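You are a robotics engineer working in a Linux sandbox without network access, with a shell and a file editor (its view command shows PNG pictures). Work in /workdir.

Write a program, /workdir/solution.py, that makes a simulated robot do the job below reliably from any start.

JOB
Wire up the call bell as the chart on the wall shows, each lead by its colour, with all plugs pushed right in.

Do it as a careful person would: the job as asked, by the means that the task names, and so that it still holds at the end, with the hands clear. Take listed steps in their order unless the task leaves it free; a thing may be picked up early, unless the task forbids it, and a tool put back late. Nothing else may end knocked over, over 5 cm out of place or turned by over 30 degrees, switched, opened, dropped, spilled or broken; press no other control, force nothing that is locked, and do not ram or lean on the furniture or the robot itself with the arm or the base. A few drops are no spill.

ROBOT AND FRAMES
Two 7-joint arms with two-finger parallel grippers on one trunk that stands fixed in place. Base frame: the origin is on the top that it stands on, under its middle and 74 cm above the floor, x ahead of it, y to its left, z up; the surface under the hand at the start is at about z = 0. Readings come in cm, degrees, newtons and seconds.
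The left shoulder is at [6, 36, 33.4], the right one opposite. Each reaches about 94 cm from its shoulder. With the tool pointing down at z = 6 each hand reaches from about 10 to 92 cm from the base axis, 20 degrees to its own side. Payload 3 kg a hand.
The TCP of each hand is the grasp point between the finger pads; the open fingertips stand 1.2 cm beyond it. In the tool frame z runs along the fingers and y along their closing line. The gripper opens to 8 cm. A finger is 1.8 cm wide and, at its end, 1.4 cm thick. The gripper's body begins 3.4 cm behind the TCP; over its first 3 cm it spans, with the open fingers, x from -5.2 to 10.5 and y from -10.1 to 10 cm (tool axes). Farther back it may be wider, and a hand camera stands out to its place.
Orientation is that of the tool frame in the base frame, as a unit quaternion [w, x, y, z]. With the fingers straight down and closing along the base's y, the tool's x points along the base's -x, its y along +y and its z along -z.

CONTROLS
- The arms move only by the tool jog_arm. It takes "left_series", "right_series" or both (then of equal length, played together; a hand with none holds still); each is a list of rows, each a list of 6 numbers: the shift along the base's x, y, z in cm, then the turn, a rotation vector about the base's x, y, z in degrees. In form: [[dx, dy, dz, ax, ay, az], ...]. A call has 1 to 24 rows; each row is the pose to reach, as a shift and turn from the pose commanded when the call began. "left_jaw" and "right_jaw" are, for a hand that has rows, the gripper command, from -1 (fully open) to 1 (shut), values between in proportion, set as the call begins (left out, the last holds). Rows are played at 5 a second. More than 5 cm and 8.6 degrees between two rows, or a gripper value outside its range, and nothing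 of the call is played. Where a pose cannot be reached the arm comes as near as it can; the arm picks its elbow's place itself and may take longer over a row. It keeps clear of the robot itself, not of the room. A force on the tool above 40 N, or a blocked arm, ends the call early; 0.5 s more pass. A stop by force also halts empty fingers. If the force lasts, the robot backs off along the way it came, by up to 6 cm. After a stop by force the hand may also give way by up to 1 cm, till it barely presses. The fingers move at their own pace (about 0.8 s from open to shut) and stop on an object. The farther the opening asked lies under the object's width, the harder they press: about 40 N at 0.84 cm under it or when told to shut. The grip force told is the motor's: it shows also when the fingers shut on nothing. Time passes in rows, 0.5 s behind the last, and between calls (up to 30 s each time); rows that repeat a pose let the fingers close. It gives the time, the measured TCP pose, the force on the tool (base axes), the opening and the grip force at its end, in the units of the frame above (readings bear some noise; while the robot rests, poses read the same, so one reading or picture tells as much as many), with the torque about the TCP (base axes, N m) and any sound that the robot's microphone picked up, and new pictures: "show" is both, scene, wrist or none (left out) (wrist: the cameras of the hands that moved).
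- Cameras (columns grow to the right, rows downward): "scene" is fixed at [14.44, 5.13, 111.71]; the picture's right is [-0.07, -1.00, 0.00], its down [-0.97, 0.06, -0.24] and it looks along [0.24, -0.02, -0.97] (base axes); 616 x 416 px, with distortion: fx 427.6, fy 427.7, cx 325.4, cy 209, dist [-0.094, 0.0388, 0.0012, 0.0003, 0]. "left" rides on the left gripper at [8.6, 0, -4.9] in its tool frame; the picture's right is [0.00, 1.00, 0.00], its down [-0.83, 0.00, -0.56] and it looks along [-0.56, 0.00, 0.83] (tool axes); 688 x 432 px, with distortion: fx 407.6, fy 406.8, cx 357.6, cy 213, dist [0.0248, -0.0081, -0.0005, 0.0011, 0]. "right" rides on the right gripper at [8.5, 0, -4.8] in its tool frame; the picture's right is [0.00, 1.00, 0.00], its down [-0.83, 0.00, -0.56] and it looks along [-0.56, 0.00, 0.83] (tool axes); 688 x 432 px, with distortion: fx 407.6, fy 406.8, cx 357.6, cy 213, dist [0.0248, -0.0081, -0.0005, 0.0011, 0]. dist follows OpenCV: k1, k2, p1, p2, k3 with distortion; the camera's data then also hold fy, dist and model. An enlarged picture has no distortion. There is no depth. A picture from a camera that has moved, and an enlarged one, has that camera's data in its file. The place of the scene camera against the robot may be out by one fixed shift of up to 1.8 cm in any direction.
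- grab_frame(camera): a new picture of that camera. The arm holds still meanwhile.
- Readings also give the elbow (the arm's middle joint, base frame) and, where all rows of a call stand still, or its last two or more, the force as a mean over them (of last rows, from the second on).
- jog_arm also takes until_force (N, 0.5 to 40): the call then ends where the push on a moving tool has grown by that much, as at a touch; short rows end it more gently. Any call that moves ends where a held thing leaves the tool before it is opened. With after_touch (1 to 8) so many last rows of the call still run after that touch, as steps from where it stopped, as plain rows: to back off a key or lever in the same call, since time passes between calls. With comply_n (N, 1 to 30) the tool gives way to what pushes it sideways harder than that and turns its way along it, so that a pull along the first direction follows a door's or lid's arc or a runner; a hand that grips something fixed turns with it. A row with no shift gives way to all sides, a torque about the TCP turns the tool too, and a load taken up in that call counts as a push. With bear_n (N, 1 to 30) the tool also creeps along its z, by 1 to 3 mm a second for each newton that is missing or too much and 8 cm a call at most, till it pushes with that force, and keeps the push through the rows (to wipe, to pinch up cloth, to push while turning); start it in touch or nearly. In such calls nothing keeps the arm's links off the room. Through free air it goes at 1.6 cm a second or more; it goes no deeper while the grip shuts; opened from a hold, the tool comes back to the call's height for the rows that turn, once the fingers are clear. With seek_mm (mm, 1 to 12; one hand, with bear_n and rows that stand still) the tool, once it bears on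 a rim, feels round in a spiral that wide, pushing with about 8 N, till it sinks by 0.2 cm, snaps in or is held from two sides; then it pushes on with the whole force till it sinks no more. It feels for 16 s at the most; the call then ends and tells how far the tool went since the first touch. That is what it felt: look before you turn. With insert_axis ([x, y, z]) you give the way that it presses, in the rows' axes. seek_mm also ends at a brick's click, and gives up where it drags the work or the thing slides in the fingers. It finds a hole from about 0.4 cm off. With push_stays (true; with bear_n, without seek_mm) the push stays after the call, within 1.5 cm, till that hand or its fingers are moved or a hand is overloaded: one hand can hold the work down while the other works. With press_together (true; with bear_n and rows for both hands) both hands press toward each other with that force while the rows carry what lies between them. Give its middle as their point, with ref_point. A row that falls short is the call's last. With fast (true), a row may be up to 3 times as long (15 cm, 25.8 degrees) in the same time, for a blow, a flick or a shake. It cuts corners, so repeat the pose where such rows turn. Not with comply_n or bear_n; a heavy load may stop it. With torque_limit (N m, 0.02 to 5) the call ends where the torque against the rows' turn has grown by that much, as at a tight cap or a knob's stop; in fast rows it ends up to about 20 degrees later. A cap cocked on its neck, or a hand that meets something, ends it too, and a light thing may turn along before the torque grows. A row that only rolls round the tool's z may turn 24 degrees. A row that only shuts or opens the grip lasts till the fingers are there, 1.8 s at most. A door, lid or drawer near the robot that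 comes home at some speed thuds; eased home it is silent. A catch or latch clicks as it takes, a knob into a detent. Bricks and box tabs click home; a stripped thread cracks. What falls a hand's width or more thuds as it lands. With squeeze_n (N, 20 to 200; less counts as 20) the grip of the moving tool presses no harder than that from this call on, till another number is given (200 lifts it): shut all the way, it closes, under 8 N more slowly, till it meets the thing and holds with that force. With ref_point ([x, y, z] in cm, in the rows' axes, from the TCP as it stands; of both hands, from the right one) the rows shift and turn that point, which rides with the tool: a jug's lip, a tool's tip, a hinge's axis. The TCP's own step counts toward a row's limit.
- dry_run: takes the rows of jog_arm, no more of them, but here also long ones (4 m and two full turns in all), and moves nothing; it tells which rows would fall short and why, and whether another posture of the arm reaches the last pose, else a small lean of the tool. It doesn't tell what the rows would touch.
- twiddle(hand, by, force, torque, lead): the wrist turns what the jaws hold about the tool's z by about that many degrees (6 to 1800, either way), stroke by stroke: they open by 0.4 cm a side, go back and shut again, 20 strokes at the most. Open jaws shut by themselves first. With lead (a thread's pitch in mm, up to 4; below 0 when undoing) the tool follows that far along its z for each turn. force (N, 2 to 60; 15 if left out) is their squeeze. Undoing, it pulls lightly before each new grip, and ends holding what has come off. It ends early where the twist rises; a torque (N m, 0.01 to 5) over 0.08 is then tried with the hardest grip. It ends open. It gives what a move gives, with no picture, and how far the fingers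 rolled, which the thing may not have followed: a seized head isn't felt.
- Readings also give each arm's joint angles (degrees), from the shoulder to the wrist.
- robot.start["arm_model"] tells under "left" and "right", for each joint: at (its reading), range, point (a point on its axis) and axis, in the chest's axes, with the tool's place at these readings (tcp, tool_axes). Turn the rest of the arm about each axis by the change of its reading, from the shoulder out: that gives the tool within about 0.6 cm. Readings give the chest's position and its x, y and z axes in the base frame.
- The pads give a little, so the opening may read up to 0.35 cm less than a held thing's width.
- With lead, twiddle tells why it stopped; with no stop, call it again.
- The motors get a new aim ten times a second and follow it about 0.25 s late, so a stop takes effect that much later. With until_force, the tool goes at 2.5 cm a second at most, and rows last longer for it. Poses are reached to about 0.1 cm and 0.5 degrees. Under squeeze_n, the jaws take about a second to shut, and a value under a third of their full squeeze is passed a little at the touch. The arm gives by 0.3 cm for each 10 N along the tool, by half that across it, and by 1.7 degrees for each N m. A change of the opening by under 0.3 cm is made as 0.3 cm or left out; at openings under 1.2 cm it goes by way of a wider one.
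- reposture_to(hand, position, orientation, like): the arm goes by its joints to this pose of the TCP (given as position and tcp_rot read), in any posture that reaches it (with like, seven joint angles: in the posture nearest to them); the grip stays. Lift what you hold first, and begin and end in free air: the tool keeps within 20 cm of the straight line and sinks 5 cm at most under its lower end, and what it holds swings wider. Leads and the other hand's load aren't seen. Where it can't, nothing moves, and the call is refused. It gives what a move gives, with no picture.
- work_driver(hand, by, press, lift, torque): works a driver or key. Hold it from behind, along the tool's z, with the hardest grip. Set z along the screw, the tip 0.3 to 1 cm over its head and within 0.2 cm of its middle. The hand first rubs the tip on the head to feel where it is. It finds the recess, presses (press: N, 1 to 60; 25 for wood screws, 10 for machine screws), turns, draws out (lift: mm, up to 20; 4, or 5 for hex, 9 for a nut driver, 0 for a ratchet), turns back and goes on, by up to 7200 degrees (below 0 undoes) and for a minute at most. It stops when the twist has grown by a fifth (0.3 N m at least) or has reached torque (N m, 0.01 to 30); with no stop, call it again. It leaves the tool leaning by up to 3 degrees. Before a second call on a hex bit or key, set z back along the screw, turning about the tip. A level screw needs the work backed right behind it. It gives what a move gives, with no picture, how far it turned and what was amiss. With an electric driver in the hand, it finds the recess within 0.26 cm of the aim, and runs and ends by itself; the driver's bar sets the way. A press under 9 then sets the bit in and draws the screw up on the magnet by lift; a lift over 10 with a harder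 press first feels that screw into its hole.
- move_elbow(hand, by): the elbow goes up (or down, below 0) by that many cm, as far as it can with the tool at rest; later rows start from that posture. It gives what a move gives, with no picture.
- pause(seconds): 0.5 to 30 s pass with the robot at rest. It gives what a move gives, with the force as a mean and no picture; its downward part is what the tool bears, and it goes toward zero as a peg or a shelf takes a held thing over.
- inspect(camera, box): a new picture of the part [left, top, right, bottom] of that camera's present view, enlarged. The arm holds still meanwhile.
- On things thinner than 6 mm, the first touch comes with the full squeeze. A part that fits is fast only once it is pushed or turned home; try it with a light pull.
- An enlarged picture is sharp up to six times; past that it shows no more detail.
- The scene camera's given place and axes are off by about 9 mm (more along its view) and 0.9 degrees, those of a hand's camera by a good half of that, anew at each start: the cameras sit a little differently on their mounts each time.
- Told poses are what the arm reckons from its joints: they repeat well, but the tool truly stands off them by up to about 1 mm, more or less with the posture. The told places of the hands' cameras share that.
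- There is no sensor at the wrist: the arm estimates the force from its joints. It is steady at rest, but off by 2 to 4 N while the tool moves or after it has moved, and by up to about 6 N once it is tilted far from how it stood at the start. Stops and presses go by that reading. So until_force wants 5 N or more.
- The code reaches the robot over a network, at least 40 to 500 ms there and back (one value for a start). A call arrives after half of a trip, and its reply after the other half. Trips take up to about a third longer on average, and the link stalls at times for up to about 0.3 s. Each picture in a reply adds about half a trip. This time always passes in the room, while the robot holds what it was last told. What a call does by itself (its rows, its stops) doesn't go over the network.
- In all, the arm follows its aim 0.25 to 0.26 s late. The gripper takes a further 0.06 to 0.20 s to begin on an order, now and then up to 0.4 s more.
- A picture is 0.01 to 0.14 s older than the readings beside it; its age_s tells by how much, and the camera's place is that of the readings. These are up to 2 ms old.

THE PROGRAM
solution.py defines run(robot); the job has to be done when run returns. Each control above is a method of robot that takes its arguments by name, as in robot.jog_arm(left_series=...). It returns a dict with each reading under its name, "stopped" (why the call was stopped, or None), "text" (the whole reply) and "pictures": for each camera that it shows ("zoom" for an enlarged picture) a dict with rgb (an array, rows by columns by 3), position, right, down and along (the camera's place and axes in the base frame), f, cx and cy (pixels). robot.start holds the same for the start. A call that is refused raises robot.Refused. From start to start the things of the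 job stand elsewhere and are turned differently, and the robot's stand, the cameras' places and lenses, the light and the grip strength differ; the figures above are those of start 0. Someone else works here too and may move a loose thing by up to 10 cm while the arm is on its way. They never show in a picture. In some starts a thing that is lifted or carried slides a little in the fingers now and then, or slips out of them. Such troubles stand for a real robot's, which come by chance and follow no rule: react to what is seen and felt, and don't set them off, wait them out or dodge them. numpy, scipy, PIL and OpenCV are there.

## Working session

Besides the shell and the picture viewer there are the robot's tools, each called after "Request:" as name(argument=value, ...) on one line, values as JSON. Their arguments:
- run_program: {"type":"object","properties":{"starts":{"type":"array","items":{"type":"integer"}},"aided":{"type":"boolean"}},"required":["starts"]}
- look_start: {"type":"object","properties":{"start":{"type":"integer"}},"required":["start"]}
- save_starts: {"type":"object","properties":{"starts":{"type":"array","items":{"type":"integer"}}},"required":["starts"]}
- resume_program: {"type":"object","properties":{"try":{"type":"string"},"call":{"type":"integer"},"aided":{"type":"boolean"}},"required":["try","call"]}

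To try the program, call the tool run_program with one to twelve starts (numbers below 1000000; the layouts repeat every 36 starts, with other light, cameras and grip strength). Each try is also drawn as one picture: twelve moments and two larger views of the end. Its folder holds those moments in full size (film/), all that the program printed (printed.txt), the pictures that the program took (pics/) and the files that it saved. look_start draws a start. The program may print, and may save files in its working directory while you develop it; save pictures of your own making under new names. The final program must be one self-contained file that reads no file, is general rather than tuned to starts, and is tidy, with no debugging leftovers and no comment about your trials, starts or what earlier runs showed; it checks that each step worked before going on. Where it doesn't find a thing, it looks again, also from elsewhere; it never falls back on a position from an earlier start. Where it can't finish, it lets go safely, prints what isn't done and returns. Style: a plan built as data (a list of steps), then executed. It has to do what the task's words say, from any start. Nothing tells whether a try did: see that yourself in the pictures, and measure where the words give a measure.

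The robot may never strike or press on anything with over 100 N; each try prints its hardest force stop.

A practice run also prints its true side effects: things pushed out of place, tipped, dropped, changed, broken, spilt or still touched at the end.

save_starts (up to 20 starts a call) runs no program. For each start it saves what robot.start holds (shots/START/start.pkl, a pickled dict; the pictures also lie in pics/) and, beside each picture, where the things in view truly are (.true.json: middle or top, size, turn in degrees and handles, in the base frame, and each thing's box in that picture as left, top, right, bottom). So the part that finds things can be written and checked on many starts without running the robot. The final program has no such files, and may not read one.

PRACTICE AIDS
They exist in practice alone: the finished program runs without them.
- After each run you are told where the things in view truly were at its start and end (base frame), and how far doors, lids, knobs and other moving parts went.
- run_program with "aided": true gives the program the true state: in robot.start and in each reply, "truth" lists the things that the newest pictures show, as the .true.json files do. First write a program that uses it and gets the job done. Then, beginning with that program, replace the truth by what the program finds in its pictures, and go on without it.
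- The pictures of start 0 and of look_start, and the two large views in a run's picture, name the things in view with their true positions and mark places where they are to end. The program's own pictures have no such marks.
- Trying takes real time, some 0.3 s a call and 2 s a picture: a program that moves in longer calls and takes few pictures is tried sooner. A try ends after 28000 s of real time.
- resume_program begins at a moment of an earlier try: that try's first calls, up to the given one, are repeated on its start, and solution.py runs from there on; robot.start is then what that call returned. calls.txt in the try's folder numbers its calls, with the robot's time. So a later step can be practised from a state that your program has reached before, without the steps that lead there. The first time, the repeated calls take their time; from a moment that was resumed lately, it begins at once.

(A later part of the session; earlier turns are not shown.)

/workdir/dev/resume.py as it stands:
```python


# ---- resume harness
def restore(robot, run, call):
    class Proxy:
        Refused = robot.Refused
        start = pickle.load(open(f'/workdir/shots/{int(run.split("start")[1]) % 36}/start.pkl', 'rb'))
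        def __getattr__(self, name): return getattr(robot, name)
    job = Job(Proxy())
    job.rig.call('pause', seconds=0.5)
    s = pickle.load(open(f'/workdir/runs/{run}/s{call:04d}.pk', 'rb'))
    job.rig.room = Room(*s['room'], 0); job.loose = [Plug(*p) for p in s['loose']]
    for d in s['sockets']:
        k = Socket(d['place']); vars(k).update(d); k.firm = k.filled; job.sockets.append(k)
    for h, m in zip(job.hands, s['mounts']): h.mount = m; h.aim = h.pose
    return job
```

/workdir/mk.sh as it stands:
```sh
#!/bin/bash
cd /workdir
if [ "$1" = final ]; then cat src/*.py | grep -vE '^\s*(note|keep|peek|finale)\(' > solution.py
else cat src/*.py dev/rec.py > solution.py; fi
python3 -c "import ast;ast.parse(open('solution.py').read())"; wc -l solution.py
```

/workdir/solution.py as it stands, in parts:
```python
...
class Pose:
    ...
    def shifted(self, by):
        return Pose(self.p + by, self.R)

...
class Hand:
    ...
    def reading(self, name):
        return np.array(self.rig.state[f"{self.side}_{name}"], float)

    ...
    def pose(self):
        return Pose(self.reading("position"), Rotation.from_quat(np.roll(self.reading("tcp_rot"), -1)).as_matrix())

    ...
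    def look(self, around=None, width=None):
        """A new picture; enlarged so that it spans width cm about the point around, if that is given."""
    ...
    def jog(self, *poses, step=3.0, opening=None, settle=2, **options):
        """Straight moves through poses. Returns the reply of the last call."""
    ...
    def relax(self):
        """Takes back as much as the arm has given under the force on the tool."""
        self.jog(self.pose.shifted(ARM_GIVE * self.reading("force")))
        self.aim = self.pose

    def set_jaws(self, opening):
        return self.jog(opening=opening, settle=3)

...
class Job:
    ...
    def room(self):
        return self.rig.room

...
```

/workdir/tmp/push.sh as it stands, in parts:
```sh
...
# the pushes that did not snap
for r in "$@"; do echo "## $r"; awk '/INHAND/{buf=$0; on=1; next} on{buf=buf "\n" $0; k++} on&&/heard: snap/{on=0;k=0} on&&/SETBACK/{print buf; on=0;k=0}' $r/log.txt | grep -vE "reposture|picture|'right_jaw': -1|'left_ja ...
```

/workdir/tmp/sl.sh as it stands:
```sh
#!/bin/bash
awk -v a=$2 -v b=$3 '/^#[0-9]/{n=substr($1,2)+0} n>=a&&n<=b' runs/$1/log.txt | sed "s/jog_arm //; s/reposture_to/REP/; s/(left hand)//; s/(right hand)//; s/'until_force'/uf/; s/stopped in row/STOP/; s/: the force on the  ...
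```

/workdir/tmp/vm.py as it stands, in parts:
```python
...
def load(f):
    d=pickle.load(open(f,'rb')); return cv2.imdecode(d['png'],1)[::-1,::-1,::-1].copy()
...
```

Request:
run_program(starts=[36,38,41,57,64,65,50,61,39,53,56,60], aided=true)

```text
start 36: the program ran to its end; ended at 1380 s after 531 calls; force stops 0; side effects: none; picture: runs/017_start36/film.png
truly, at the start (base frame, cm): black lead middle [18.3, 19.2, 0.8]; black plug middle [28.7, 25.2, 1.3], turned -76.0 degrees; black plug middle [30.4, 18.7, 1.4], turned -78.0 degrees; green lead middle [30.3, 16.3, 0.9]; green plug middle [43.2, 14.2, 1.3], turned -115.0 degrees; green plug middle [40.4, 8.0, 1.3], turned -115.0 degrees; red lead middle [32.0, -1.5, 0.9]; red plug middle [44.6, 2.0, 1.3], turned -90.0 degrees; red plug middle [44.6, -4.8, 1.3], turned -90.0 degrees; yellow lead middle [27.0, -12.1, 0.9]; yellow plug middle [39.7, -9.2, 1.3], turned -93.0 degrees; yellow plug middle [39.4, -16.0, 1.3], turned -93.0 degrees; blue lead middle [26.0, -21.6, 0.8]; blue plug middle [38.9, -19.5, 1.3], turned -96.0 degrees; blue plug middle [38.3, -26.2, 1.3], turned -96.0 degrees
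truly, at the end (base frame, cm): black lead middle [38.9, 25.0, 3.0]; black plug middle [49.0, 19.5, 5.1], turned -90.0 degrees; black plug middle [49.0, 30.5, 5.1], turned -90.0 degrees; green lead middle [39.0, -0.9, 3.0]; green plug middle [50.0, -7.5, 5.1], turned -90.0 degrees; green plug middle [49.9, 5.0, 5.1], turned -90.0 degrees; red lead middle [39.7, 1.2, 2.8]; red plug middle [50.0, 14.0, 5.1], turned -90.0 degrees; red plug middle [50.0, -12.0, 5.1], turned -90.0 degrees; yellow lead middle [39.7, -12.4, 2.7]; yellow plug middle [50.0, 0.5, 5.1], turned -90.0 degrees; yellow plug middle [50.0, -25.5, 5.1], turned -90.0 degrees; blue lead middle [41.5, -5.6, 3.8]; blue plug middle [50.0, -21.0, 5.1], turned -90.0 degrees; blue plug middle [50.0, 9.5, 5.1], turned -90.0 degrees
could not wire the black lead: a black plug was moved
done 10 calls 529 cpu 137

start 38: the program ran to its end; ended at 1365 s after 453 calls; force stops 0; side effects: none; picture: runs/017_start38/film.png
truly, at the start (base frame, cm): black lead middle [27.4, 18.8, 0.9]; black plug middle [37.7, 25.1, 1.3], turned -75.0 degrees; black plug middle [39.5, 18.5, 1.3], turned -75.0 degrees; green lead middle [21.7, 14.3, 0.8]; green plug middle [34.8, 13.1, 1.3], turned -109.0 degrees; green plug middle [32.0, 6.4, 1.3], turned -111.0 degrees; red lead middle [31.7, 6.0, 0.9]; red plug middle [44.7, 7.2, 1.3], turned -100.0 degrees; red plug middle [43.6, 0.5, 1.3], turned -100.0 degrees; yellow lead middle [20.3, -10.0, 0.7]; yellow plug middle [32.9, -6.8, 1.3], turned -91.0 degrees; yellow plug middle [32.8, -13.5, 1.3], turned -91.0 degrees; blue lead middle [24.9, -27.3, 0.7]; blue plug middle [35.9, -20.3, 1.3], turned -72.0 degrees; blue plug middle [38.0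, -26.8, 1.3], turned -72.0 degrees
truly, at the end (base frame, cm): black lead middle [42.1, 18.7, 4.0]; black plug middle [48.9, 30.4, 5.1], turned -87.0 degrees; black plug middle [48.9, 19.5, 5.1], turned -89.0 degrees; green lead middle [41.9, 3.5, 4.2]; green plug middle [50.0, -7.5, 5.1], turned -90.0 degrees; green plug middle [50.0, 5.0, 5.1], turned -90.0 degrees; red lead middle [39.8, 1.2, 2.6]; red plug middle [50.0, 14.0, 5.1], turned -90.0 degrees; red plug middle [50.0, -12.0, 5.1], turned -90.0 degrees; yellow lead middle [39.5, -12.1, 3.3]; yellow plug middle [50.0, 0.5, 5.1], turned -90.0 degrees; yellow plug middle [50.0, -25.5, 5.1], turned -91.0 degrees; blue lead middle [42.2, -5.8, 3.4]; blue plug middle [50.0, -21.0, 5.1], turned -90.0 degrees; blue plug middle [50.0, 9.5, 5.1], turned -90.0 degrees
could not wire the green lead: the right hand did not get to its place (stopped in row 9 (right hand): the force on the tool changed by as much as was asked; the commanded pose now lies on the row's line, as far along as the tool got)
could not wire the green lead: something lies under the fingers
done 10 calls 451 cpu 78

start 41: the program ran to its end; ended at 1058 s after 367 calls; force stops 0; side effects: none; picture: runs/017_start41/film.png
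truly, at the start (base frame, cm): black lead middle [17.9, 16.5, 0.7]; black plug middle [29.5, 19.5, 1.3], turned -91.0 degrees; black plug middle [29.5, 12.8, 1.4], turned -93.0 degrees; green lead middle [26.2, 9.3, 0.9]; green plug middle [37.7, 15.4, 1.3], turned -77.0 degrees; green plug middle [39.2, 8.8, 1.3], turned -77.0 degrees; red lead middle [27.4, -1.2, 0.9]; red plug middle [39.5, 3.5, 1.3], turned -84.0 degrees; red plug middle [40.2, -3.3, 1.3], turned -84.0 degrees; yellow lead middle [19.8, -11.9, 0.7]; yellow plug middle [32.5, -9.4, 1.3], turned -94.0 degrees; yellow plug middle [32.1, -16.1, 1.3], turned -94.0 degrees; blue lead middle [30.8, -24.1, 0.9]; blue plug middle [42.6, -18.7, 1.3], turned -81.0 degrees; blue plug middle [43.8, -25.4, 1.3], turned -81.0 degrees
truly, at the end (base frame, cm): black lead middle [39.0, 25.1, 2.8]; black plug middle [49.0, 19.5, 5.1], turned -90.0 degrees; black plug middle [49.0, 30.5, 5.0], turned -89.0 degrees; green lead middle [39.1, -1.2, 2.8]; green plug middle [50.0, -7.5, 5.1], turned -90.0 degrees; green plug middle [50.0, 5.0, 5.1], turned -90.0 degrees; red lead middle [39.7, 1.1, 2.7]; red plug middle [50.0, 14.0, 5.1], turned -90.0 degrees; red plug middle [50.0, -12.0, 5.1], turned -90.0 degrees; yellow lead middle [39.6, -12.4, 3.0]; yellow plug middle [50.0, 0.5, 5.1], turned -90.0 degrees; yellow plug middle [50.0, -25.5, 5.1], turned -91.0 degrees; blue lead middle [41.7, -5.7, 3.6]; blue plug middle [50.0, -21.0, 5.1], turned -90.0 degrees; blue plug middle [50.0, 9.5, 5.1], turned -90.0 degrees
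done 10 calls 365 cpu 69

start 57: the program ran to its end; ended at 1132 s after 422 calls; force stops 0; side effects: none; picture: runs/017_start57/film.png
truly, at the start (base frame, cm): black lead middle [21.6, 14.4, 0.8]; black plug middle [33.0, 17.2, 1.3], turned -94.0 degrees; black plug middle [33.4, 10.7, 1.3], turned -95.0 degrees; green lead middle [26.3, 13.1, 0.9]; green plug middle [40.5, 12.9, 1.3], turned -104.0 degrees; green plug middle [36.1, 6.4, 1.3], turned -100.0 degrees; red lead middle [31.9, -2.0, 0.9]; red plug middle [44.7, 1.4, 1.3], turned -90.0 degrees; red plug middle [44.3, -5.4, 1.3], turned -90.0 degrees; yellow lead middle [21.0, -9.1, 0.8]; yellow plug middle [31.9, -1.9, 1.3], turned -68.0 degrees; yellow plug middle [33.9, -8.3, 1.3], turned -73.0 degrees; blue lead middle [25.1, -19.5, 0.8]; blue plug middle [38.0, -17.9, 1.3], turned -98.0 degrees; blue plug middle [37.1, -24.6, 1.3], turned -98.0 degrees
truly, at the end (base frame, cm): black lead middle [38.9, 25.4, 3.0]; black plug middle [49.0, 19.5, 5.1], turned -90.0 degrees; black plug middle [49.0, 30.5, 5.2], turned -91.0 degrees; green lead middle [39.0, -0.8, 3.1]; green plug middle [50.0, -7.5, 5.1], turned -91.0 degrees; green plug middle [50.0, 5.0, 5.1], turned -90.0 degrees; red lead middle [39.6, 0.8, 2.7]; red plug middle [50.0, 14.0, 5.1], turned -90.0 degrees; red plug middle [50.0, -12.0, 5.1], turned -90.0 degrees; yellow lead middle [39.6, -12.4, 2.8]; yellow plug middle [50.0, 0.5, 5.1], turned -90.0 degrees; yellow plug middle [50.0, -25.5, 5.1], turned -90.0 degrees; blue lead middle [40.8, -5.8, 3.2]; blue plug middle [50.0, 9.5, 5.1], turned -90.0 degrees; blue plug middle [49.8, -21.0, 5.1], turned -90.0 degrees
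done 10 calls 420 cpu 85

start 64: the program ran to its end; ended at 1245 s after 495 calls; force stops 0; side effects: none; picture: runs/017_start64/film.png
truly, at the start (base frame, cm): black lead middle [19.6, 21.6, 0.7]; black plug middle [31.3, 24.7, 1.3], turned -91.0 degrees; black plug middle [31.1, 17.9, 1.3], turned -91.0 degrees; green lead middle [19.1, 12.9, 0.7]; green plug middle [32.1, 12.5, 1.3], turned -107.0 degrees; green plug middle [30.1, 6.0, 1.3], turned -107.0 degrees; red lead middle [31.8, 3.7, 0.9]; red plug middle [44.8, 2.7, 1.3], turned -109.0 degrees; red plug middle [42.6, -3.7, 1.3], turned -109.0 degrees; yellow lead middle [22.1, -14.0, 0.8]; yellow plug middle [33.9, -8.5, 1.3], turned -80.0 degrees; yellow plug middle [35.0, -15.1, 1.3], turned -80.0 degrees; blue lead middle [31.5, -15.6, 0.9]; blue plug middle [44.2, -12.7, 1.3], turned -92.0 degrees; blue plug middle [43.9, -19.5, 1.3], turned -92.0 degrees
truly, at the end (base frame, cm): black lead middle [37.7, 25.2, 2.9]; black plug middle [49.0, 30.5, 5.1], turned -89.0 degrees; black plug middle [48.9, 19.5, 5.1], turned -90.0 degrees; green lead middle [39.2, -1.5, 3.1]; green plug middle [50.0, -7.5, 5.1], turned -90.0 degrees; green plug middle [50.0, 5.0, 5.1], turned -90.0 degrees; red lead middle [39.6, 1.2, 2.7]; red plug middle [50.0, 14.0, 5.1], turned -90.0 degrees; red plug middle [50.0, -12.0, 5.1], turned -90.0 degrees; yellow lead middle [39.6, -12.2, 2.9]; yellow plug middle [50.0, 0.5, 5.1], turned -90.0 degrees; yellow plug middle [50.0, -25.5, 5.1], turned -91.0 degrees; blue lead middle [40.8, -6.1, 3.1]; blue plug middle [50.0, 9.5, 5.1], turned -90.0 degrees; blue plug middle [50.0, -21.0, 5.1], turned -90.0 degrees
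could not wire the yellow lead: the yellow plugs were not found again
could not wire the yellow lead: the yellow plugs were not found again
could not wire the yellow lead: the yellow plugs were not found again
done 10 calls 493 cpu 114

start 65: the program ran to its end; ended at 1417 s after 582 calls; force stops 0; side effects: none; picture: runs/017_start65/film.png
truly, at the start (base frame, cm): black lead middle [24.3, 29.3, 1.0]; black plug middle [36.4, 28.5, 1.3], turned -110.0 degrees; black plug middle [34.1, 22.2, 1.3], turned -111.0 degrees; green lead middle [31.3, 24.3, 0.9]; green plug middle [44.3, 23.6, 1.3], turned -108.0 degrees; green plug middle [42.2, 17.1, 1.3], turned -108.0 degrees; red lead middle [19.7, 9.7, 0.7]; red plug middle [31.8, 14.4, 1.3], turned -84.0 degrees; red plug middle [32.5, 7.7, 1.3], turned -84.0 degrees; yellow lead middle [18.3, -11.1, 0.6]; yellow plug middle [30.4, -3.4, 1.3], turned -62.0 degrees; yellow plug middle [29.9, -11.2, 1.3], turned -70.0 degrees; blue lead middle [28.7, -18.8, 0.9]; blue plug middle [42.4, -17.3, 1.3], turned -93.0 degrees; blue plug middle [40.1, -22.8, 1.3], turned -94.0 degrees
truly, at the end (base frame, cm): black lead middle [34.7, 20.8, 1.9]; black plug middle [49.0, 24.5, 5.1], turned -90.0 degrees; black plug middle [36.6, 5.5, 1.4], turned -161.0 degrees; green lead middle [40.4, 4.9, 2.5]; green plug middle [50.0, -2.5, 5.1], turned -90.0 degrees; green plug middle [50.0, 10.0, 5.1], turned -90.0 degrees; red lead middle [39.7, 6.6, 3.0]; red plug middle [50.0, 19.0, 5.1], turned -90.0 degrees; red plug middle [50.0, -7.0, 5.1], turned -90.0 degrees; yellow lead middle [39.6, -7.2, 3.0]; yellow plug middle [50.0, 5.5, 5.1], turned -90.0 degrees; yellow plug middle [50.0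, -20.5, 5.1], turned -90.0 degrees; blue lead middle [42.3, -0.8, 3.4]; blue plug middle [50.0, -16.0, 5.1], turned -90.0 degrees; blue plug middle [50.0, 14.5, 5.1], turned -90.0 degrees
could not wire the black lead: a black plug was moved
could not wire the black lead: a black plug was moved
could not wire the black lead: a black plug was moved
could not wire the black lead: the black plugs were not found again
could not wire the black lead: the black plugs were not found again
could not wire the black lead: the black plugs were not found again
could not wire the black lead: the black plugs were not found again
could not wire the black lead: a black plug was moved
could not wire the black lead: the black plugs were not found again
done 9 calls 580 cpu 215
not done: the black lead is not pushed home at both ends

start 50: the program ran to its end; ended at 1195 s after 423 calls; force stops 0; side effects: none; picture: runs/017_start50/film.png
truly, at the start (base frame, cm): black lead middle [19.2, 19.3, 0.7]; black plug middle [29.5, 25.5, 1.3], turned -75.0 degrees; black plug middle [31.2, 19.0, 1.3], turned -75.0 degrees; green lead middle [29.6, 8.9, 0.9]; green plug middle [41.8, 13.5, 1.3], turned -85.0 degrees; green plug middle [42.5, 6.7, 1.3], turned -85.0 degrees; red lead middle [29.0, -2.6, 0.9]; red plug middle [41.1, 2.2, 1.3], turned -84.0 degrees; red plug middle [42.0, -4.6, 1.3], turned -84.0 degrees; yellow lead middle [20.6, -8.0, 0.8]; yellow plug middle [33.4, -11.1, 1.3], turned -110.0 degrees; yellow plug middle [30.5, -15.7, 1.3], turned -118.0 degrees; blue lead middle [32.3, -17.9, 0.9]; blue plug middle [44.4, -11.7, 1.3], turned -99.0 degrees; blue plug middle [43.2, -18.4, 1.3], turned -100.0 degrees
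truly, at the end (base frame, cm): black lead middle [37.7, 25.1, 3.0]; black plug middle [48.9, 30.5, 5.1], turned -89.0 degrees; black plug middle [49.0, 19.5, 5.1], turned -89.0 degrees; green lead middle [39.3, -0.9, 2.8]; green plug middle [50.0, -7.5, 5.1], turned -90.0 degrees; green plug middle [50.0, 5.0, 5.1], turned -90.0 degrees; red lead middle [39.5, 1.0, 2.9]; red plug middle [50.0, 14.0, 5.1], turned -90.0 degrees; red plug middle [50.0, -12.0, 5.1], turned -90.0 degrees; yellow lead middle [39.5, -12.4, 3.2]; yellow plug middle [50.0, 0.5, 5.1], turned -90.0 degrees; yellow plug middle [50.0, -25.5, 5.1], turned -90.0 degrees; blue lead middle [41.1, -6.3, 3.6]; blue plug middle [50.0, 9.5, 5.1], turned -90.0 degrees; blue plug middle [50.0, -21.0, 5.1], turned -90.0 degrees
done 10 calls 421 cpu 104

start 61: the program ran to its end; ended at 855 s after 333 calls; force stops 0; side effects: none; picture: runs/017_start61/film.png
truly, at the start (base frame, cm): black lead middle [22.6, 22.7, 0.8]; black plug middle [32.4, 29.8, 1.3], turned -67.0 degrees; black plug middle [34.6, 23.4, 1.4], turned -74.0 degrees; green lead middle [31.6, 18.5, 0.9]; green plug middle [43.8, 22.9, 1.3], turned -85.0 degrees; green plug middle [44.6, 16.2, 1.3], turned -87.0 degrees; red lead middle [22.3, 4.7, 0.7]; red plug middle [35.0, 7.6, 1.3], turned -92.0 degrees; red plug middle [34.7, 0.9, 1.3], turned -92.0 degrees; yellow lead middle [20.6, -6.9, 0.7]; yellow plug middle [33.0, -3.0, 1.3], turned -87.0 degrees; yellow plug middle [33.3, -9.7, 1.3], turned -87.0 degrees; blue lead middle [24.2, -20.6, 0.8]; blue plug middle [36.2, -15.3, 1.3], turned -81.0 degrees; blue plug middle [37.2, -22.0, 1.3], turned -81.0 degrees
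truly, at the end (base frame, cm): black lead middle [37.7, 30.1, 3.0]; black plug middle [49.0, 35.5, 5.1], turned -90.0 degrees; black plug middle [49.0, 24.5, 5.1], turned -90.0 degrees; green lead middle [39.2, 3.8, 2.9]; green plug middle [50.0, -2.5, 5.1], turned -90.0 degrees; green plug middle [50.0, 10.0, 5.1], turned -90.0 degrees; red lead middle [39.7, 6.2, 2.8]; red plug middle [50.0, 19.0, 5.1], turned -90.0 degrees; red plug middle [50.0, -7.0, 5.1], turned -90.0 degrees; yellow lead middle [39.6, -7.4, 3.0]; yellow plug middle [50.0, 5.5, 5.1], turned -90.0 degrees; yellow plug middle [50.0, -20.5, 5.1], turned -90.0 degrees; blue lead middle [41.8, -0.7, 3.6]; blue plug middle [50.0, -16.0, 5.1], turned -90.0 degrees; blue plug middle [50.0, 14.5, 5.1], turned -90.0 degrees
done 10 calls 331 cpu 53

start 39: the program ran to its end; ended at 1755 s after 667 calls; force stops 0; side effects: none; picture: runs/017_start39/film.png
truly, at the start (base frame, cm): black lead middle [26.1, 27.2, 0.8]; black plug middle [37.8, 30.0, 1.3], turned -93.0 degrees; black plug middle [37.5, 23.2, 1.3], turned -93.0 degrees; green lead middle [28.6, 10.4, 0.9]; green plug middle [41.4, 13.3, 1.3], turned -92.0 degrees; green plug middle [41.1, 6.5, 1.3], turned -92.0 degrees; red lead middle [21.3, -0.7, 0.7]; red plug middle [33.8, 2.8, 1.3], turned -89.0 degrees; red plug middle [33.9, -3.9, 1.3], turned -89.0 degrees; yellow lead middle [28.7, -17.3, 0.9]; yellow plug middle [39.2, -9.2, 1.3], turned -65.0 degrees; yellow plug middle [41.5, -15.9, 1.3], turned -67.0 degrees; blue lead middle [26.4, -25.0, 0.9]; blue plug middle [38.1, -20.0, 1.3], turned -86.0 degrees; blue plug middle [39.6, -27.0, 1.3], turned -85.0 degrees
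truly, at the end (base frame, cm): black lead middle [37.6, 25.1, 2.9]; black plug middle [48.8, 30.5, 5.1], turned -90.0 degrees; black plug middle [49.0, 19.5, 5.1], turned -90.0 degrees; green lead middle [39.2, -1.3, 2.9]; green plug middle [49.9, -7.5, 5.1], turned -90.0 degrees; green plug middle [49.9, 5.0, 5.1], turned -90.0 degrees; red lead middle [39.6, 1.1, 3.0]; red plug middle [49.9, 14.0, 5.1], turned -90.0 degrees; red plug middle [50.0, -12.0, 5.1], turned -90.0 degrees; yellow lead middle [36.2, -2.5, 2.1]; yellow plug middle [50.0, 0.5, 5.1], turned -90.0 degrees; yellow plug middle [42.9, -15.8, 1.4], turned -147.0 degrees; blue lead middle [40.7, -5.7, 3.4]; blue plug middle [50.0, 9.5, 5.1], turned -90.0 degrees; blue plug middle [50.0, -21.0, 5.1], turned -90.0 degrees
could not wire the yellow lead: a yellow plug lies where it cannot be taken
could not wire the yellow lead: a yellow plug lies where it cannot be taken
could not wire the yellow lead: it is taking too long
done 9 calls 665 cpu 209
not done: the yellow lead is not pushed home at both ends

start 53: the program ran to its end; ended at 1261 s after 481 calls; force stops 0; side effects: none; picture: runs/017_start53/film.png
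truly, at the start (base frame, cm): black lead middle [29.9, 15.9, 0.9]; black plug middle [38.6, 24.5, 1.3], turned -61.0 degrees; black plug middle [41.5, 18.5, 1.3], turned -64.0 degrees; green lead middle [25.5, 9.6, 1.1]; green plug middle [38.8, 12.4, 1.3], turned -85.0 degrees; green plug middle [37.2, 8.2, 1.3], turned -78.0 degrees; red lead middle [28.9, 2.0, 1.0]; red plug middle [41.3, 3.0, 1.3], turned -102.0 degrees; red plug middle [41.2, -3.7, 1.3], turned -104.0 degrees; yellow lead middle [27.4, -10.9, 0.9]; yellow plug middle [40.4, -9.4, 1.3], turned -98.0 degrees; blue lead middle [29.1, -25.0, 0.9]
truly, at the end (base frame, cm): black lead middle [37.7, 25.1, 2.9]; black plug middle [49.0, 30.5, 5.1], turned -90.0 degrees; black plug middle [48.9, 19.5, 5.2], turned -89.0 degrees; green lead middle [40.9, -4.1, 3.0]; green plug middle [50.0, 5.0, 5.1], turned -90.0 degrees; green plug middle [50.0, -7.5, 5.1], turned -91.0 degrees; red lead middle [39.6, 1.0, 2.7]; red plug middle [50.0, 14.0, 5.1], turned -90.0 degrees; red plug middle [50.0, -12.0, 5.1], turned -90.0 degrees; yellow lead middle [39.6, -12.9, 3.0]; yellow plug middle [50.0, 0.5, 5.1], turned -90.0 degrees; yellow plug middle [49.9, -25.5, 5.1], turned -90.0 degrees; blue lead middle [41.7, -5.6, 4.3]; blue plug middle [49.9, -21.0, 5.1], turned -90.0 degrees; blue plug middle [50.0, 9.5, 5.1], turned -90.0 degrees
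could not wire the black lead: something lies under the fingers
done 10 calls 479 cpu 121

start 56: the program ran to its end; ended at 838 s after 334 calls; force stops 0; side effects: none; picture: runs/017_start56/film.png
truly, at the start (base frame, cm): black lead middle [26.6, 23.7, 0.9]; black plug middle [38.6, 25.4, 1.3], turned -98.0 degrees; black plug middle [37.6, 18.7, 1.3], turned -98.0 degrees; green lead middle [20.8, 14.0, 0.7]; green plug middle [33.7, 12.6, 1.3], turned -111.0 degrees; green plug middle [31.3, 6.3, 1.3], turned -111.0 degrees; red lead middle [30.2, -5.5, 0.9]; red plug middle [40.3, 2.8, 1.3], turned -66.0 degrees; red plug middle [43.1, -3.4, 1.3], turned -66.0 degrees; yellow lead middle [21.9, -11.1, 0.8]; yellow plug middle [34.9, -9.6, 1.3], turned -96.0 degrees; yellow plug middle [33.9, -16.1, 1.3], turned -98.0 degrees; blue lead middle [32.6, -21.5, 0.9]; blue plug middle [45.3, -18.5, 1.3], turned -92.0 degrees; blue plug middle [45.1, -25.3, 1.3], turned -92.0 degrees
truly, at the end (base frame, cm): black lead middle [37.7, 25.1, 3.0]; black plug middle [49.0, 30.5, 5.1], turned -90.0 degrees; black plug middle [49.0, 19.4, 5.1], turned -89.0 degrees; green lead middle [39.2, -1.3, 2.8]; green plug middle [49.9, -7.5, 5.1], turned -90.0 degrees; green plug middle [50.0, 5.0, 5.1], turned -90.0 degrees; red lead middle [39.7, 1.1, 2.7]; red plug middle [50.0, 14.0, 5.1], turned -90.0 degrees; red plug middle [50.0, -12.0, 5.1], turned -90.0 degrees; yellow lead middle [39.5, -12.2, 3.4]; yellow plug middle [50.0, 0.5, 5.1], turned -90.0 degrees; yellow plug middle [50.0, -25.5, 5.1], turned -90.0 degrees; blue lead middle [41.9, -5.8, 3.5]; blue plug middle [49.9, -21.0, 5.1], turned -90.0 degrees; blue plug middle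 [50.0, 9.5, 5.1], turned -90.0 degrees
done 10 calls 332 cpu 75

start 60: the program ran to its end; ended at 1019 s after 387 calls; force stops 0; side effects: none; picture: runs/017_start60/film.png
truly, at the start (base frame, cm): black lead middle [25.9, 26.6, 0.8]; black plug middle [37.8, 25.1, 1.3], turned -113.0 degrees; black plug middle [35.1, 18.8, 1.3], turned -113.0 degrees; green lead middle [31.7, 14.8, 0.9]; green plug middle [44.9, 16.2, 1.3], turned -103.0 degrees; green plug middle [43.4, 9.6, 1.3], turned -103.0 degrees; red lead middle [21.0, 0.3, 0.7]; red plug middle [33.7, 3.1, 1.3], turned -93.0 degrees; red plug middle [33.4, -3.6, 1.3], turned -93.0 degrees; yellow lead middle [27.7, -16.2, 0.9]; yellow plug middle [38.5, -8.9, 1.3], turned -71.0 degrees; yellow plug middle [40.7, -15.4, 1.3], turned -71.0 degrees; blue lead middle [19.8, -22.2, 0.8]; blue plug middle [32.7, -20.3, 1.3], turned -96.0 degrees; blue plug middle [32.0, -27.0, 1.3], turned -97.0 degrees
truly, at the end (base frame, cm): black lead middle [37.7, 25.2, 2.9]; black plug middle [49.0, 30.5, 5.1], turned -90.0 degrees; black plug middle [49.0, 19.5, 5.1], turned -89.0 degrees; green lead middle [39.2, -1.3, 3.0]; green plug middle [50.0, -7.5, 5.1], turned -90.0 degrees; green plug middle [49.9, 5.0, 5.1], turned -90.0 degrees; red lead middle [39.7, 1.2, 2.8]; red plug middle [50.0, 14.0, 5.1], turned -90.0 degrees; red plug middle [50.0, -12.0, 5.1], turned -90.0 degrees; yellow lead middle [39.7, -12.4, 2.7]; yellow plug middle [50.0, 0.5, 5.1], turned -90.0 degrees; yellow plug middle [50.0, -25.5, 5.1], turned -90.0 degrees; blue lead middle [41.6, -5.6, 3.8]; blue plug middle [50.0, -21.0, 5.1], turned -90.0 degrees; blue plug middle [50.0, 9.5, 5.1],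 turned -90.0 degrees
done 10 calls 385 cpu 68
```

```bash
cd /workdir; cat tmp/push.sh; for s in 57 39; do echo "## $s"; grep -E "comply_n|snap|CHECK|INHAND" runs/017_start$s/log.txt | sed "s/jog_arm //; s/'until_force'/uf/; s/ t=[0-9.]*//; s/ q=.*\]//; s/: the force on the tool changed.*//" | cut -c1-150; done
```

```text
#!/bin/bash
# the pushes that did not snap
for r in "$@"; do echo "## $r"; awk '/INHAND/{buf=$0; on=1; next} on{buf=buf "\n" $0; k++} on&&/heard: snap/{on=0;k=0} on&&/SETBACK/{print buf; on=0;k=0}' $r/log.txt | grep -vE "reposture|picture|'right_jaw': -1|'left_jaw': -1" | sed "s/jog_arm //; s/ q=\[[^]]*\]//; s/'insert_axis[^]]*\]//; s/(left hand)//; s/(right hand)//; s/'until_force'/uf/; s/stopped in row/STOP/; s/: the force on the tool changed.*//; s/; the commanded.*//" | cut -c1-160; done
## 57
   truth red plug [46.3, -12.0, 5.1] 0.0 90 INHAND [-0.05  0.01  0.06]
#69 left 14 {uf: 38.0, 'comply_n': 3} -> p=[47.3, -12.08, 6.02] F=[2.2, -5.6, -3.8] o=1.26 g=36.0  
#71 left 13 {uf: 38.0, 'comply_n': 3} -> p=[47.92, -12.03, 6.07] F=[1.6, -12.8, -8.1] o=1.26 g=36.0  
      ['heard: snap']
   truth red plug [46.2, 14.0, 5.1] 0.0 90 INHAND [-0.2   0.02  0.02]
#98 right 11 {uf: 38.0, 'comply_n': 3} -> p=[47.79, 14.0, 6.0] F=[-1.6, 4.6, 0.2] o=1.29 g=36.1  
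#100 right 10 {uf: 38.0, 'comply_n': 3} -> p=[47.96, 13.97, 6.07] F=[-0.3, 14.3, -7.4] o=1.29 g=35.8  
      ['heard: snap']
   truth blue plug [46.4, -21.1, 5.1] 0.0 90 INHAND [-0.01  0.01  0.02]
#125 left 12 {uf: 38.0, 'comply_n': 3} -> p=[47.74, -21.03, 5.91] F=[-1.7, -3.4, -3.8] o=1.26 g=35.5  
      ['heard: snap']
   truth blue plug [46.4, 9.5, 5.1] 0.0 90 INHAND [0.02 0.04 0.04]
#148 left 11 {uf: 38.0, 'comply_n': 3} -> p=[47.79, 9.49, 6.01] F=[-1.4, -4.1, -5.7] o=1.29 g=36.1  
      ['heard: snap']
   truth yellow plug [46.3, 0.4, 5.1] 0.0 91 INHAND [-0.1  -0.07  0.03]
#216 right 14 {uf: 38.0, 'comply_n': 3} -> p=[47.53, 0.53, 5.97] F=[3.1, 3.8, -2.4] o=1.29 g=35.7  
#218 right 11 {uf: 38.0, 'comply_n': 3} -> p=[47.92, 0.5, 6.04] F=[-0.8, 7.2, -7.9] o=1.29 g=36.0  
      ['heard: snap']
   truth yellow plug [46.3, -25.6, 5.1] 0.0 90 INHAND [-0.05 -0.03  0.05]
#263 left 11 {uf: 38.0, 'comply_n': 3} -> p=[47.83, -25.54, 5.95] F=[1.2, -4.2, -2.1] o=1.29 g=36.3  
      ['heard: snap']
   truth green plug [46.3, 4.9, 5.1] 0.0 90 INHAND [-0.11 -0.02  0.01]
#307 right 14 {uf: 38.0, 'comply_n': 3} -> p=[47.4, 5.07, 6.05] F=[2.1, 6.0, -4.1] o=1.26 g=36.2  
#309 right 12 {uf: 38.0, 'comply_n': 3} -> p=[47.99, 5.04, 6.06] F=[1.6, 10.6, -10.2] o=1.26 g=35.8  
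      ['heard: snap']
   truth green plug [46.3, -7.6, 5.1] 0.0 90 INHAND [-0.12 -0.07  0.01]
#332 right 11 {uf: 38.0, 'comply_n': 3} -> p=[47.91, -7.42, 5.96] F=[-2.9, 2.0, -0.7] o=1.29 g=35.9  
      ['heard: snap']
   truth black plug [47.4, 19.4, 5.1] 0.0 90 INHAND [-0.01 -0.06  0.01]
#358 right 9 {uf: 38.0, 'comply_n': 3} -> p=[47.76, 19.52, 5.98] F=[2.2, 5.8, -1.5] o=1.26 g=36.3  
      ['heard: snap']
   truth black plug [47.3, 30.4, 5.2] 1.0 93 INHAND [-0.09 -0.08  0.12]
#402 right 9 {uf: 38.0, 'comply_n': 3} -> p=[47.44, 30.52, 5.99] F=[0.9, 6.0, -3.3] o=1.29 g=35.8  
#404 right 12 {uf: 38.0, 'comply_n': 3} -> p=[47.88, 30.47, 6.05] F=[-0.8, 17.2, -4.1] o=1.29 g=36.1  
      ['heard: snap']
   CHECK black 30 0.88 0.02 -0.03 -2 True
   CHECK black 19 0.73 0.07 0.06 0 True
   CHECK red 14 0.89 0.02 -0.0 0 True
   CHECK blue 9 0.94 0.0 0.02 0 True
   CHECK green 5 0.94 0.03 -0.02 0 True
   CHECK yellow 0 0.93 0.0 0.03 1 True
   CHECK green -8 0.92 0.03 -0.0 -1 True
   CHECK red -12 0.86 0.05 0.06 0 True
   CHECK blue -21 0.94 0.16 0.07 0 True
   CHECK yellow -26 0.96 0.05 0.08 1 True
## 39
   truth black plug [47.2, 30.5, 5.1] 0.0 90 INHAND [-0.18 -0.02  0.06]
#68 right 8 {uf: 38.0, 'comply_n': 3} -> p=[47.75, 30.44, 5.93] F=[0.4, 8.0, -2.2] o=1.25 g=39.6  
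      ['heard: snap']
   truth black plug [47.3, 19.4, 5.1] 0.0 90 INHAND [-0.05 -0.09  0.03]
#91 right 8 {uf: 38.0, 'comply_n': 3} -> p=[47.81, 19.54, 5.96] F=[-2.4, 4.0, -0.9] o=1.26 g=40.1  
      ['heard: snap']
   truth yellow plug [46.3, 0.5, 5.1] 0.0 93 INHAND [-0.09  0.    0.04]
#155 left 14 {uf: 38.0, 'comply_n': 3} -> p=[47.67, 0.53, 6.02] F=[3.2, -6.6, -3.9] o=1.25 g=40.2  
#157 left 11 {uf: 38.0, 'comply_n': 3} -> p=[48.12, 0.55, 6.05] F=[3.7, -10.5, -8.1] o=1.25 g=39.9  
      ['heard: snap']
   truth red plug [46.3, 13.9, 5.2] 0.0 90 INHAND [-0.06 -0.04  0.13]
#303 right 10 {uf: 38.0, 'comply_n': 3} -> p=[47.82, 14.04, 5.94] F=[2.0, 5.5, -2.1] o=1.27 g=39.6  
      ['heard: snap']
   truth red plug [46.4, -12.1, 5.0] 0.0 90 INHAND [ 0.01 -0.14  0.02]
#348 right 12 {uf: 38.0, 'comply_n': 3} -> p=[47.63, -11.93, 5.88] F=[0.7, 3.0, 0.5] o=1.26 g=40.1  
#350 right 11 {uf: 38.0, 'comply_n': 3} -> p=[47.94, -11.93, 6.01] F=[-0.7, 5.9, -3.8] o=1.27 g=39.9  
      ['heard: snap']
   truth green plug [46.2, 4.9, 5.1] 0.0 91 INHAND [-0.16 -0.08  0.03]
#410 right 10 {uf: 38.0, 'comply_n': 3} -> p=[47.9, 5.05, 5.95] F=[-0.4, 3.6, -1.6] o=1.25 g=40.1  
      ['heard: snap']
   truth green plug [46.4, -7.6, 5.0] 0.0 92 INHAND [ 0.03 -0.13 -0.03]
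#433 right 15 {uf: 38.0, 'comply_n': 3} -> p=[47.81, -7.46, 6.11] F=[-1.9, 3.4, -1.2] o=1.25 g=40.0  
      ['heard: snap']
   truth blue plug [46.4, -21.0, 5.1] 0.0 90 INHAND [-0.01 -0.04  0.06]
#513 left 14 {uf: 38.0, 'comply_n': 3} -> p=[47.42, -20.93, 5.95] F=[1.4, -6.6, -1.4] o=1.27 g=40.0  
#515 left 12 {uf: 38.0, 'comply_n': 3} -> p=[47.85, -20.92, 5.98] F=[1.7, -15.8, -7.1] o=1.27 g=39.8  
      ['heard: snap']
   truth blue plug [46.4, 9.5, 5.2] 0.0 90 INHAND [ 0.09 -0.01  0.15]
#578 left 14 {uf: 38.0, 'comply_n': 3} -> p=[47.55, 9.53, 5.87] F=[3.3, -3.6, -5.1] o=1.27 g=40.7  
#580 left 11 {uf: 38.0, 'comply_n': 3} -> p=[47.94, 9.52, 5.84] F=[-1.3, -3.8, -9.8] o=1.27 g=40.4  
      ['heard: snap']
   CHECK black 30 0.89 0.08 0.04 0 True
   CHECK black 20 0.73 -0.02 0.1 0 True
   CHECK red 14 0.87 0.04 0.05 0 True
   CHECK blue 10 0.92 -0.03 0.13 0 True
   CHECK green 5 0.95 0.03 0.09 0 True
   CHECK yellow 1 0.91 -0.06 0.07 -1 True
   CHECK green -7 0.94 0.08 -0.02 -1 True
   CHECK red -12 0.88 0.05 -0.04 0 True
   CHECK blue -21 0.93 0.05 -0.06 -1 True
   CHECK yellow -25 0.0 -0.04 -0.05 0 False
   CHECK black 30 0.88 0.08 0.02 0 True
   CHECK black 20 0.74 -0.03 0.1 0 True
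   CHECK red 14 0.88 0.04 0.04 0 True
   CHECK blue 10 0.94 -0.02 0.11 0 True
   CHECK green 5 0.95 0.04 0.07 0 True
   CHECK yellow 1 0.91 -0.04 0.06 0 True
   CHECK green -7 0.94 0.09 -0.04 0 True
   CHECK red -12 0.86 0.05 -0.07 0 True
   CHECK blue -21 0.94 0.03 -0.06 -1 True
   CHECK yellow -25 0.0 -0.04 -0.05 0 False
   CHECK black 30 0.88 0.08 0.03 0 True
   CHECK black 20 0.71 -0.02 0.08 0 True
   CHECK red 14 0.89 0.01 0.01 0 True
   CHECK blue 10 0.92 -0.01 0.13 0 True
   CHECK green 5 0.95 0.02 0.09 1 True
   CHECK yellow 1 0.9 -0.06 0.11 1 True
   CHECK green -7 0.94 0.08 -0.02 0 True
   CHECK red -12 0.88 0.05 -0.06 0 True
   CHECK blue -21 0.93 0.05 -0.06 -1 True
   CHECK yellow -25 0.0 -0.04 -0.05 0 False
```

```bash
cd /workdir && cat > tmp/ser.py <<'EOF'
import glob,pickle,sys,os,numpy as np
from collections import defaultdict
for r in sys.argv[1:]:
    S=defaultdict(list)
    for f in sorted(glob.glob(f'/workdir/runs/{r}/v*.pkl')):
        d=pickle.load(open(f,'rb'))
        for t in d['state'].get('truth',[]):
            if 'plug' in t['name'] and t['centre'][0]>48.2 and t['centre'][2]>4.5:
                k=(t['name'],round(t['centre'][1]*2)/2); x=float(t['centre'][0])
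                if not S[k] or S[k][-1][1]!=x: S[k].append((int(os.path.basename(f)[1:5]),x))
    print(r)
    for k,v in S.items(): print('  ',k,v)
EOF
python3 tmp/ser.py 017_start57 017_start39 017_start53
```

```text
017_start57
   ('red plug', -12.0) [(81, 50.0)]
   ('red plug', 14.0) [(109, 50.0)]
   ('blue plug', -21.0) [(132, 49.8)]
   ('blue plug', 9.5) [(155, 50.0)]
   ('yellow plug', 0.5) [(228, 50.0)]
   ('yellow plug', -25.5) [(272, 50.0)]
   ('green plug', 5.0) [(316, 50.0)]
   ('green plug', -7.5) [(339, 50.0)]
   ('black plug', 19.5) [(365, 49.0)]
   ('black plug', 30.5) [(411, 49.0)]
017_start39
   ('black plug', 30.5) [(75, 48.8)]
   ('black plug', 19.5) [(101, 49.0)]
   ('yellow plug', 0.5) [(164, 50.0)]
   ('red plug', 14.0) [(312, 49.9)]
   ('red plug', -12.0) [(357, 50.0)]
   ('green plug', 5.0) [(417, 49.9)]
   ('green plug', -7.5) [(443, 49.9)]
   ('blue plug', -21.0) [(522, 50.0)]
   ('blue plug', 9.5) [(590, 50.0)]
017_start53
   ('red plug', -12.0) [(77, 50.0)]
   ('red plug', 14.0) [(105, 50.0)]
   ('yellow plug', -25.5) [(146, 49.9)]
   ('yellow plug', 0.5) [(171, 50.0)]
   ('black plug', 30.5) [(231, 49.0)]
   ('black plug', 19.5) [(275, 48.9)]
   ('green plug', 5.0) [(316, 50.0)]
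   ('green plug', -7.5) [(344, 50.0)]
   ('blue plug', -21.0) [(404, 49.9)]
   ('blue plug', 9.5) [(470, 50.0)]
```

```bash
cd /workdir && sed -n '122,129p' runs/017_start57/calls.txt; ls runs/017_start57/s01*.pk; tmp/sl.sh 017_start57 122 128; ./mk.sh && cat dev/resume.py >> solution.py && cat >> solution.py <<'EOF'

def run(robot):
    job = restore(robot, '017_start57', 116)
    hand = job.rig.hands['left']
    def tr():
        v = hand.look()
        print([(t['name'], list(t['centre'])) for t in job.rig.state.get('truth', []) if t['name'] == 'blue plug'], hand.pose.p, hand.reading('force'))
    tr()
    for f in (15, 25, 34):
        r = hand.jog(hand.pose.shifted(1.0 * job.room.inward), step=0.1, until_force=f)
        print(f, r['text'][-300:])
        tr()
        hand.relax()
        tr()
    hand.set_jaws(2.4)
    tr()
EOF
sed -i "s/s = pickle.load(open(f'\/workdir\/runs\/{run}\/s{call:04d}.pk', 'rb'))/import glob; s = pickle.load(open([f for f in sorted(glob.glob(f'\/workdir\/runs\/{run}\/s*.pk')) if int(f[-7:-3]) <= call][-1], 'rb'))/" solution.py dev/resume.py; grep -n "glob" solution.py
```

```text
122 277.4 s jog_arm
123 277.6 s inspect
124 280.7 s jog_arm
125 283.9 s jog_arm
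126 285.3 s jog_arm
127 287.0 s jog_arm
128 289.9 s jog_arm
129 295.7 s jog_arm
runs/017_start57/s0115.pk
runs/017_start57/s0138.pk
runs/017_start57/s0161.pk
runs/017_start57/s0185.pk
#122 left 13 {uf: 10.0} -> p=[44.21,-21.1,5.96] F=[-1.1,-1.4,-1.5] o=1.26 q=[76,44,-19,103,-19,24,80]  
#123 picture left peek
   truth blue plug [46.4,-21.1,5.1] 0.0 90 INHAND [-0.01  0.01  0.02]
#124 left 15 {uf: 8.0} -> p=[46.63,-21.06,5.86] F=[-0.3,0.0,-1.3] o=1.26 q=[73,46,-18,100,-18,25,77]  STOP 12 
#125 left 12 {uf: 38.0,'comply_n': 3} -> p=[47.74,-21.03,5.91] F=[-1.7,-3.4,-3.8] o=1.26 q=[71,46,-17,98,-18,25,75]  
      ['heard: snap']
#126 left 3 {} -> p=[47.74,-21.05,5.9] F=[-1.4,-2.8,-2.6] o=1.26 q=[71,47,-17,98,-18,25,76]  
#127 left 3 {'left': 0.4} -> p=[47.82,-20.93,6.0] F=[0.2,-0.5,0.4] o=2.37 q=[71,46,-18,98,-18,25,76]  
#128 left 4 {uf: 10.0} -> p=[46.0,-20.95,10.11] F=[0.4,-0.3,-1.5] o=2.37 q=[74,40,-18,102,-19,28,76]  
1601 solution.py
1612:    import glob; s = pickle.load(open([f for f in sorted(glob.glob(f'/workdir/runs/{run}/s*.pk')) if int(f[-7:-3]) <= call][-1], 'rb'))
```

Request:
resume_program(try="017_start57", call=126, aided=true)

```text
start 57: the program ran to its end; ended at 305 s after 16 calls; force stops 0; side effects: none; picture: runs/018_start57/film.png
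truly, at the start (base frame, cm): black lead middle [21.6, 14.4, 0.8]; black plug middle [33.0, 17.2, 1.3], turned -94.0 degrees; black plug middle [33.4, 10.7, 1.3], turned -95.0 degrees; green lead middle [26.3, 13.1, 0.9]; green plug middle [40.5, 12.9, 1.3], turned -104.0 degrees; green plug middle [36.1, 6.4, 1.3], turned -100.0 degrees; red lead middle [31.9, -2.0, 0.9]; red plug middle [44.7, 1.4, 1.3], turned -90.0 degrees; red plug middle [44.3, -5.4, 1.3], turned -90.0 degrees; yellow lead middle [21.0, -9.1, 0.8]; yellow plug middle [31.9, -1.9, 1.3], turned -68.0 degrees; yellow plug middle [33.9, -8.3, 1.3], turned -73.0 degrees; blue lead middle [25.1, -19.5, 0.8]; blue plug middle [38.0, -17.9, 1.3], turned -98.0 degrees; blue plug middle [37.1, -24.6, 1.3], turned -98.0 degrees
truly, at the end (base frame, cm): black lead middle [21.6, 14.4, 0.8]; black plug middle [33.0, 17.2, 1.3], turned -94.0 degrees; black plug middle [33.4, 10.7, 1.3], turned -95.0 degrees; green lead middle [26.3, 13.1, 0.9]; green plug middle [40.5, 12.9, 1.3], turned -104.0 degrees; green plug middle [36.1, 6.4, 1.3], turned -100.0 degrees; red lead middle [39.6, 0.6, 2.9]; red plug middle [50.0, 14.0, 5.1], turned -90.0 degrees; red plug middle [50.0, -12.0, 5.1], turned -90.0 degrees; yellow lead middle [26.3, -4.6, 0.9]; blue lead middle [35.1, -22.0, 2.0]; blue plug middle [42.2, -13.6, 1.3], turned -71.0 degrees; blue plug middle [50.0, -21.0, 5.1], turned -90.0 degrees
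[('blue plug', [42.2, -13.6, 1.3]), ('blue plug', [49.8, -21.0, 5.1])] [ 47.75 -21.04   5.91] [-1.3 -2.9 -2.7]
15 n about the tool's z of: [310.0, -80.0]
chest position: [0.01, 0.02, 33.41]
chest axes: [[1.0, 0.0, 0.0], [0.0, 1.0, 0.0], [0.0, 0.0, 1.0]]
stopped in row 9 (left hand): the force on the tool changed by as much as was asked; the commanded pose now lies on the row's line, as far along as the tool got
[('blue plug', [42.2, -13.6, 1.3]), ('blue plug', [50.0, -21.0, 5.1])] [ 47.91 -21.05   5.92] [-1.1 -0.9 -0.5]
[('blue plug', [42.2, -13.6, 1.3]), ('blue plug', [50.0, -21.0, 5.1])] [ 47.9  -21.06   5.91] [ 2.4 -5.3 -3.7]
25 ht_opening: 2.37
right_grip_force: 0.1
right_joint angles: [2.6, -51.9, -0.1, 121.1, 0.2, 110.7, 2.6]
right_elbow: [-13.78, -36.91, 59.4]
left joints allow a turn about the tool's z of: [310.0, -80.0]
chest position: [0.01, 0.02, 33.41]
chest axes: [[1.0, 0.0, 0.0], [0.0, 1.0, 0.0], [0.0, 0.0, 1.0]]
[('blue plug', [42.2, -13.6, 1.3]), ('blue plug', [50.0, -21.0, 5.1])] [ 47.92 -21.07   5.93] [-22.4   5.9   2. ]
[('blue plug', [42.2, -13.6, 1.3]), ('blue plug', [50.0, -21.0, 5.1])] [ 47.9  -20.97   6.  ] [ 9.4 -9.8 -4.5]
34 ht_opening: 2.37
right_grip_force: 0.1
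right_joint angles: [2.6, -51.9, -0.1, 121.1, 0.2, 110.7, 2.6]
right_elbow: [-13.78, -36.91, 59.4]
left joints allow a turn about the tool's z of: [310.0, -80.0]
chest position: [0.01, 0.02, 33.41]
chest axes: [[1.0, 0.0, 0.0], [0.0, 1.0, 0.0], [0.0, 0.0, 1.0]]
[('blue plug', [42.2, -13.6, 1.3]), ('blue plug', [50.0, -21.0, 5.1])] [ 47.91 -21.07   6.01] [-14.2   1.3   2.2]
[('blue plug', [42.2, -13.6, 1.3]), ('blue plug', [50.0, -21.0, 5.1])] [ 47.9  -21.04   6.01] [13.  -9.3 -5.3]
[('blue plug', [42.2, -13.6, 1.3]), ('blue plug', [50.0, -21.0, 5.1])] [ 47.9  -21.05   6.01] [-0.1 -1.5  0. ]
```

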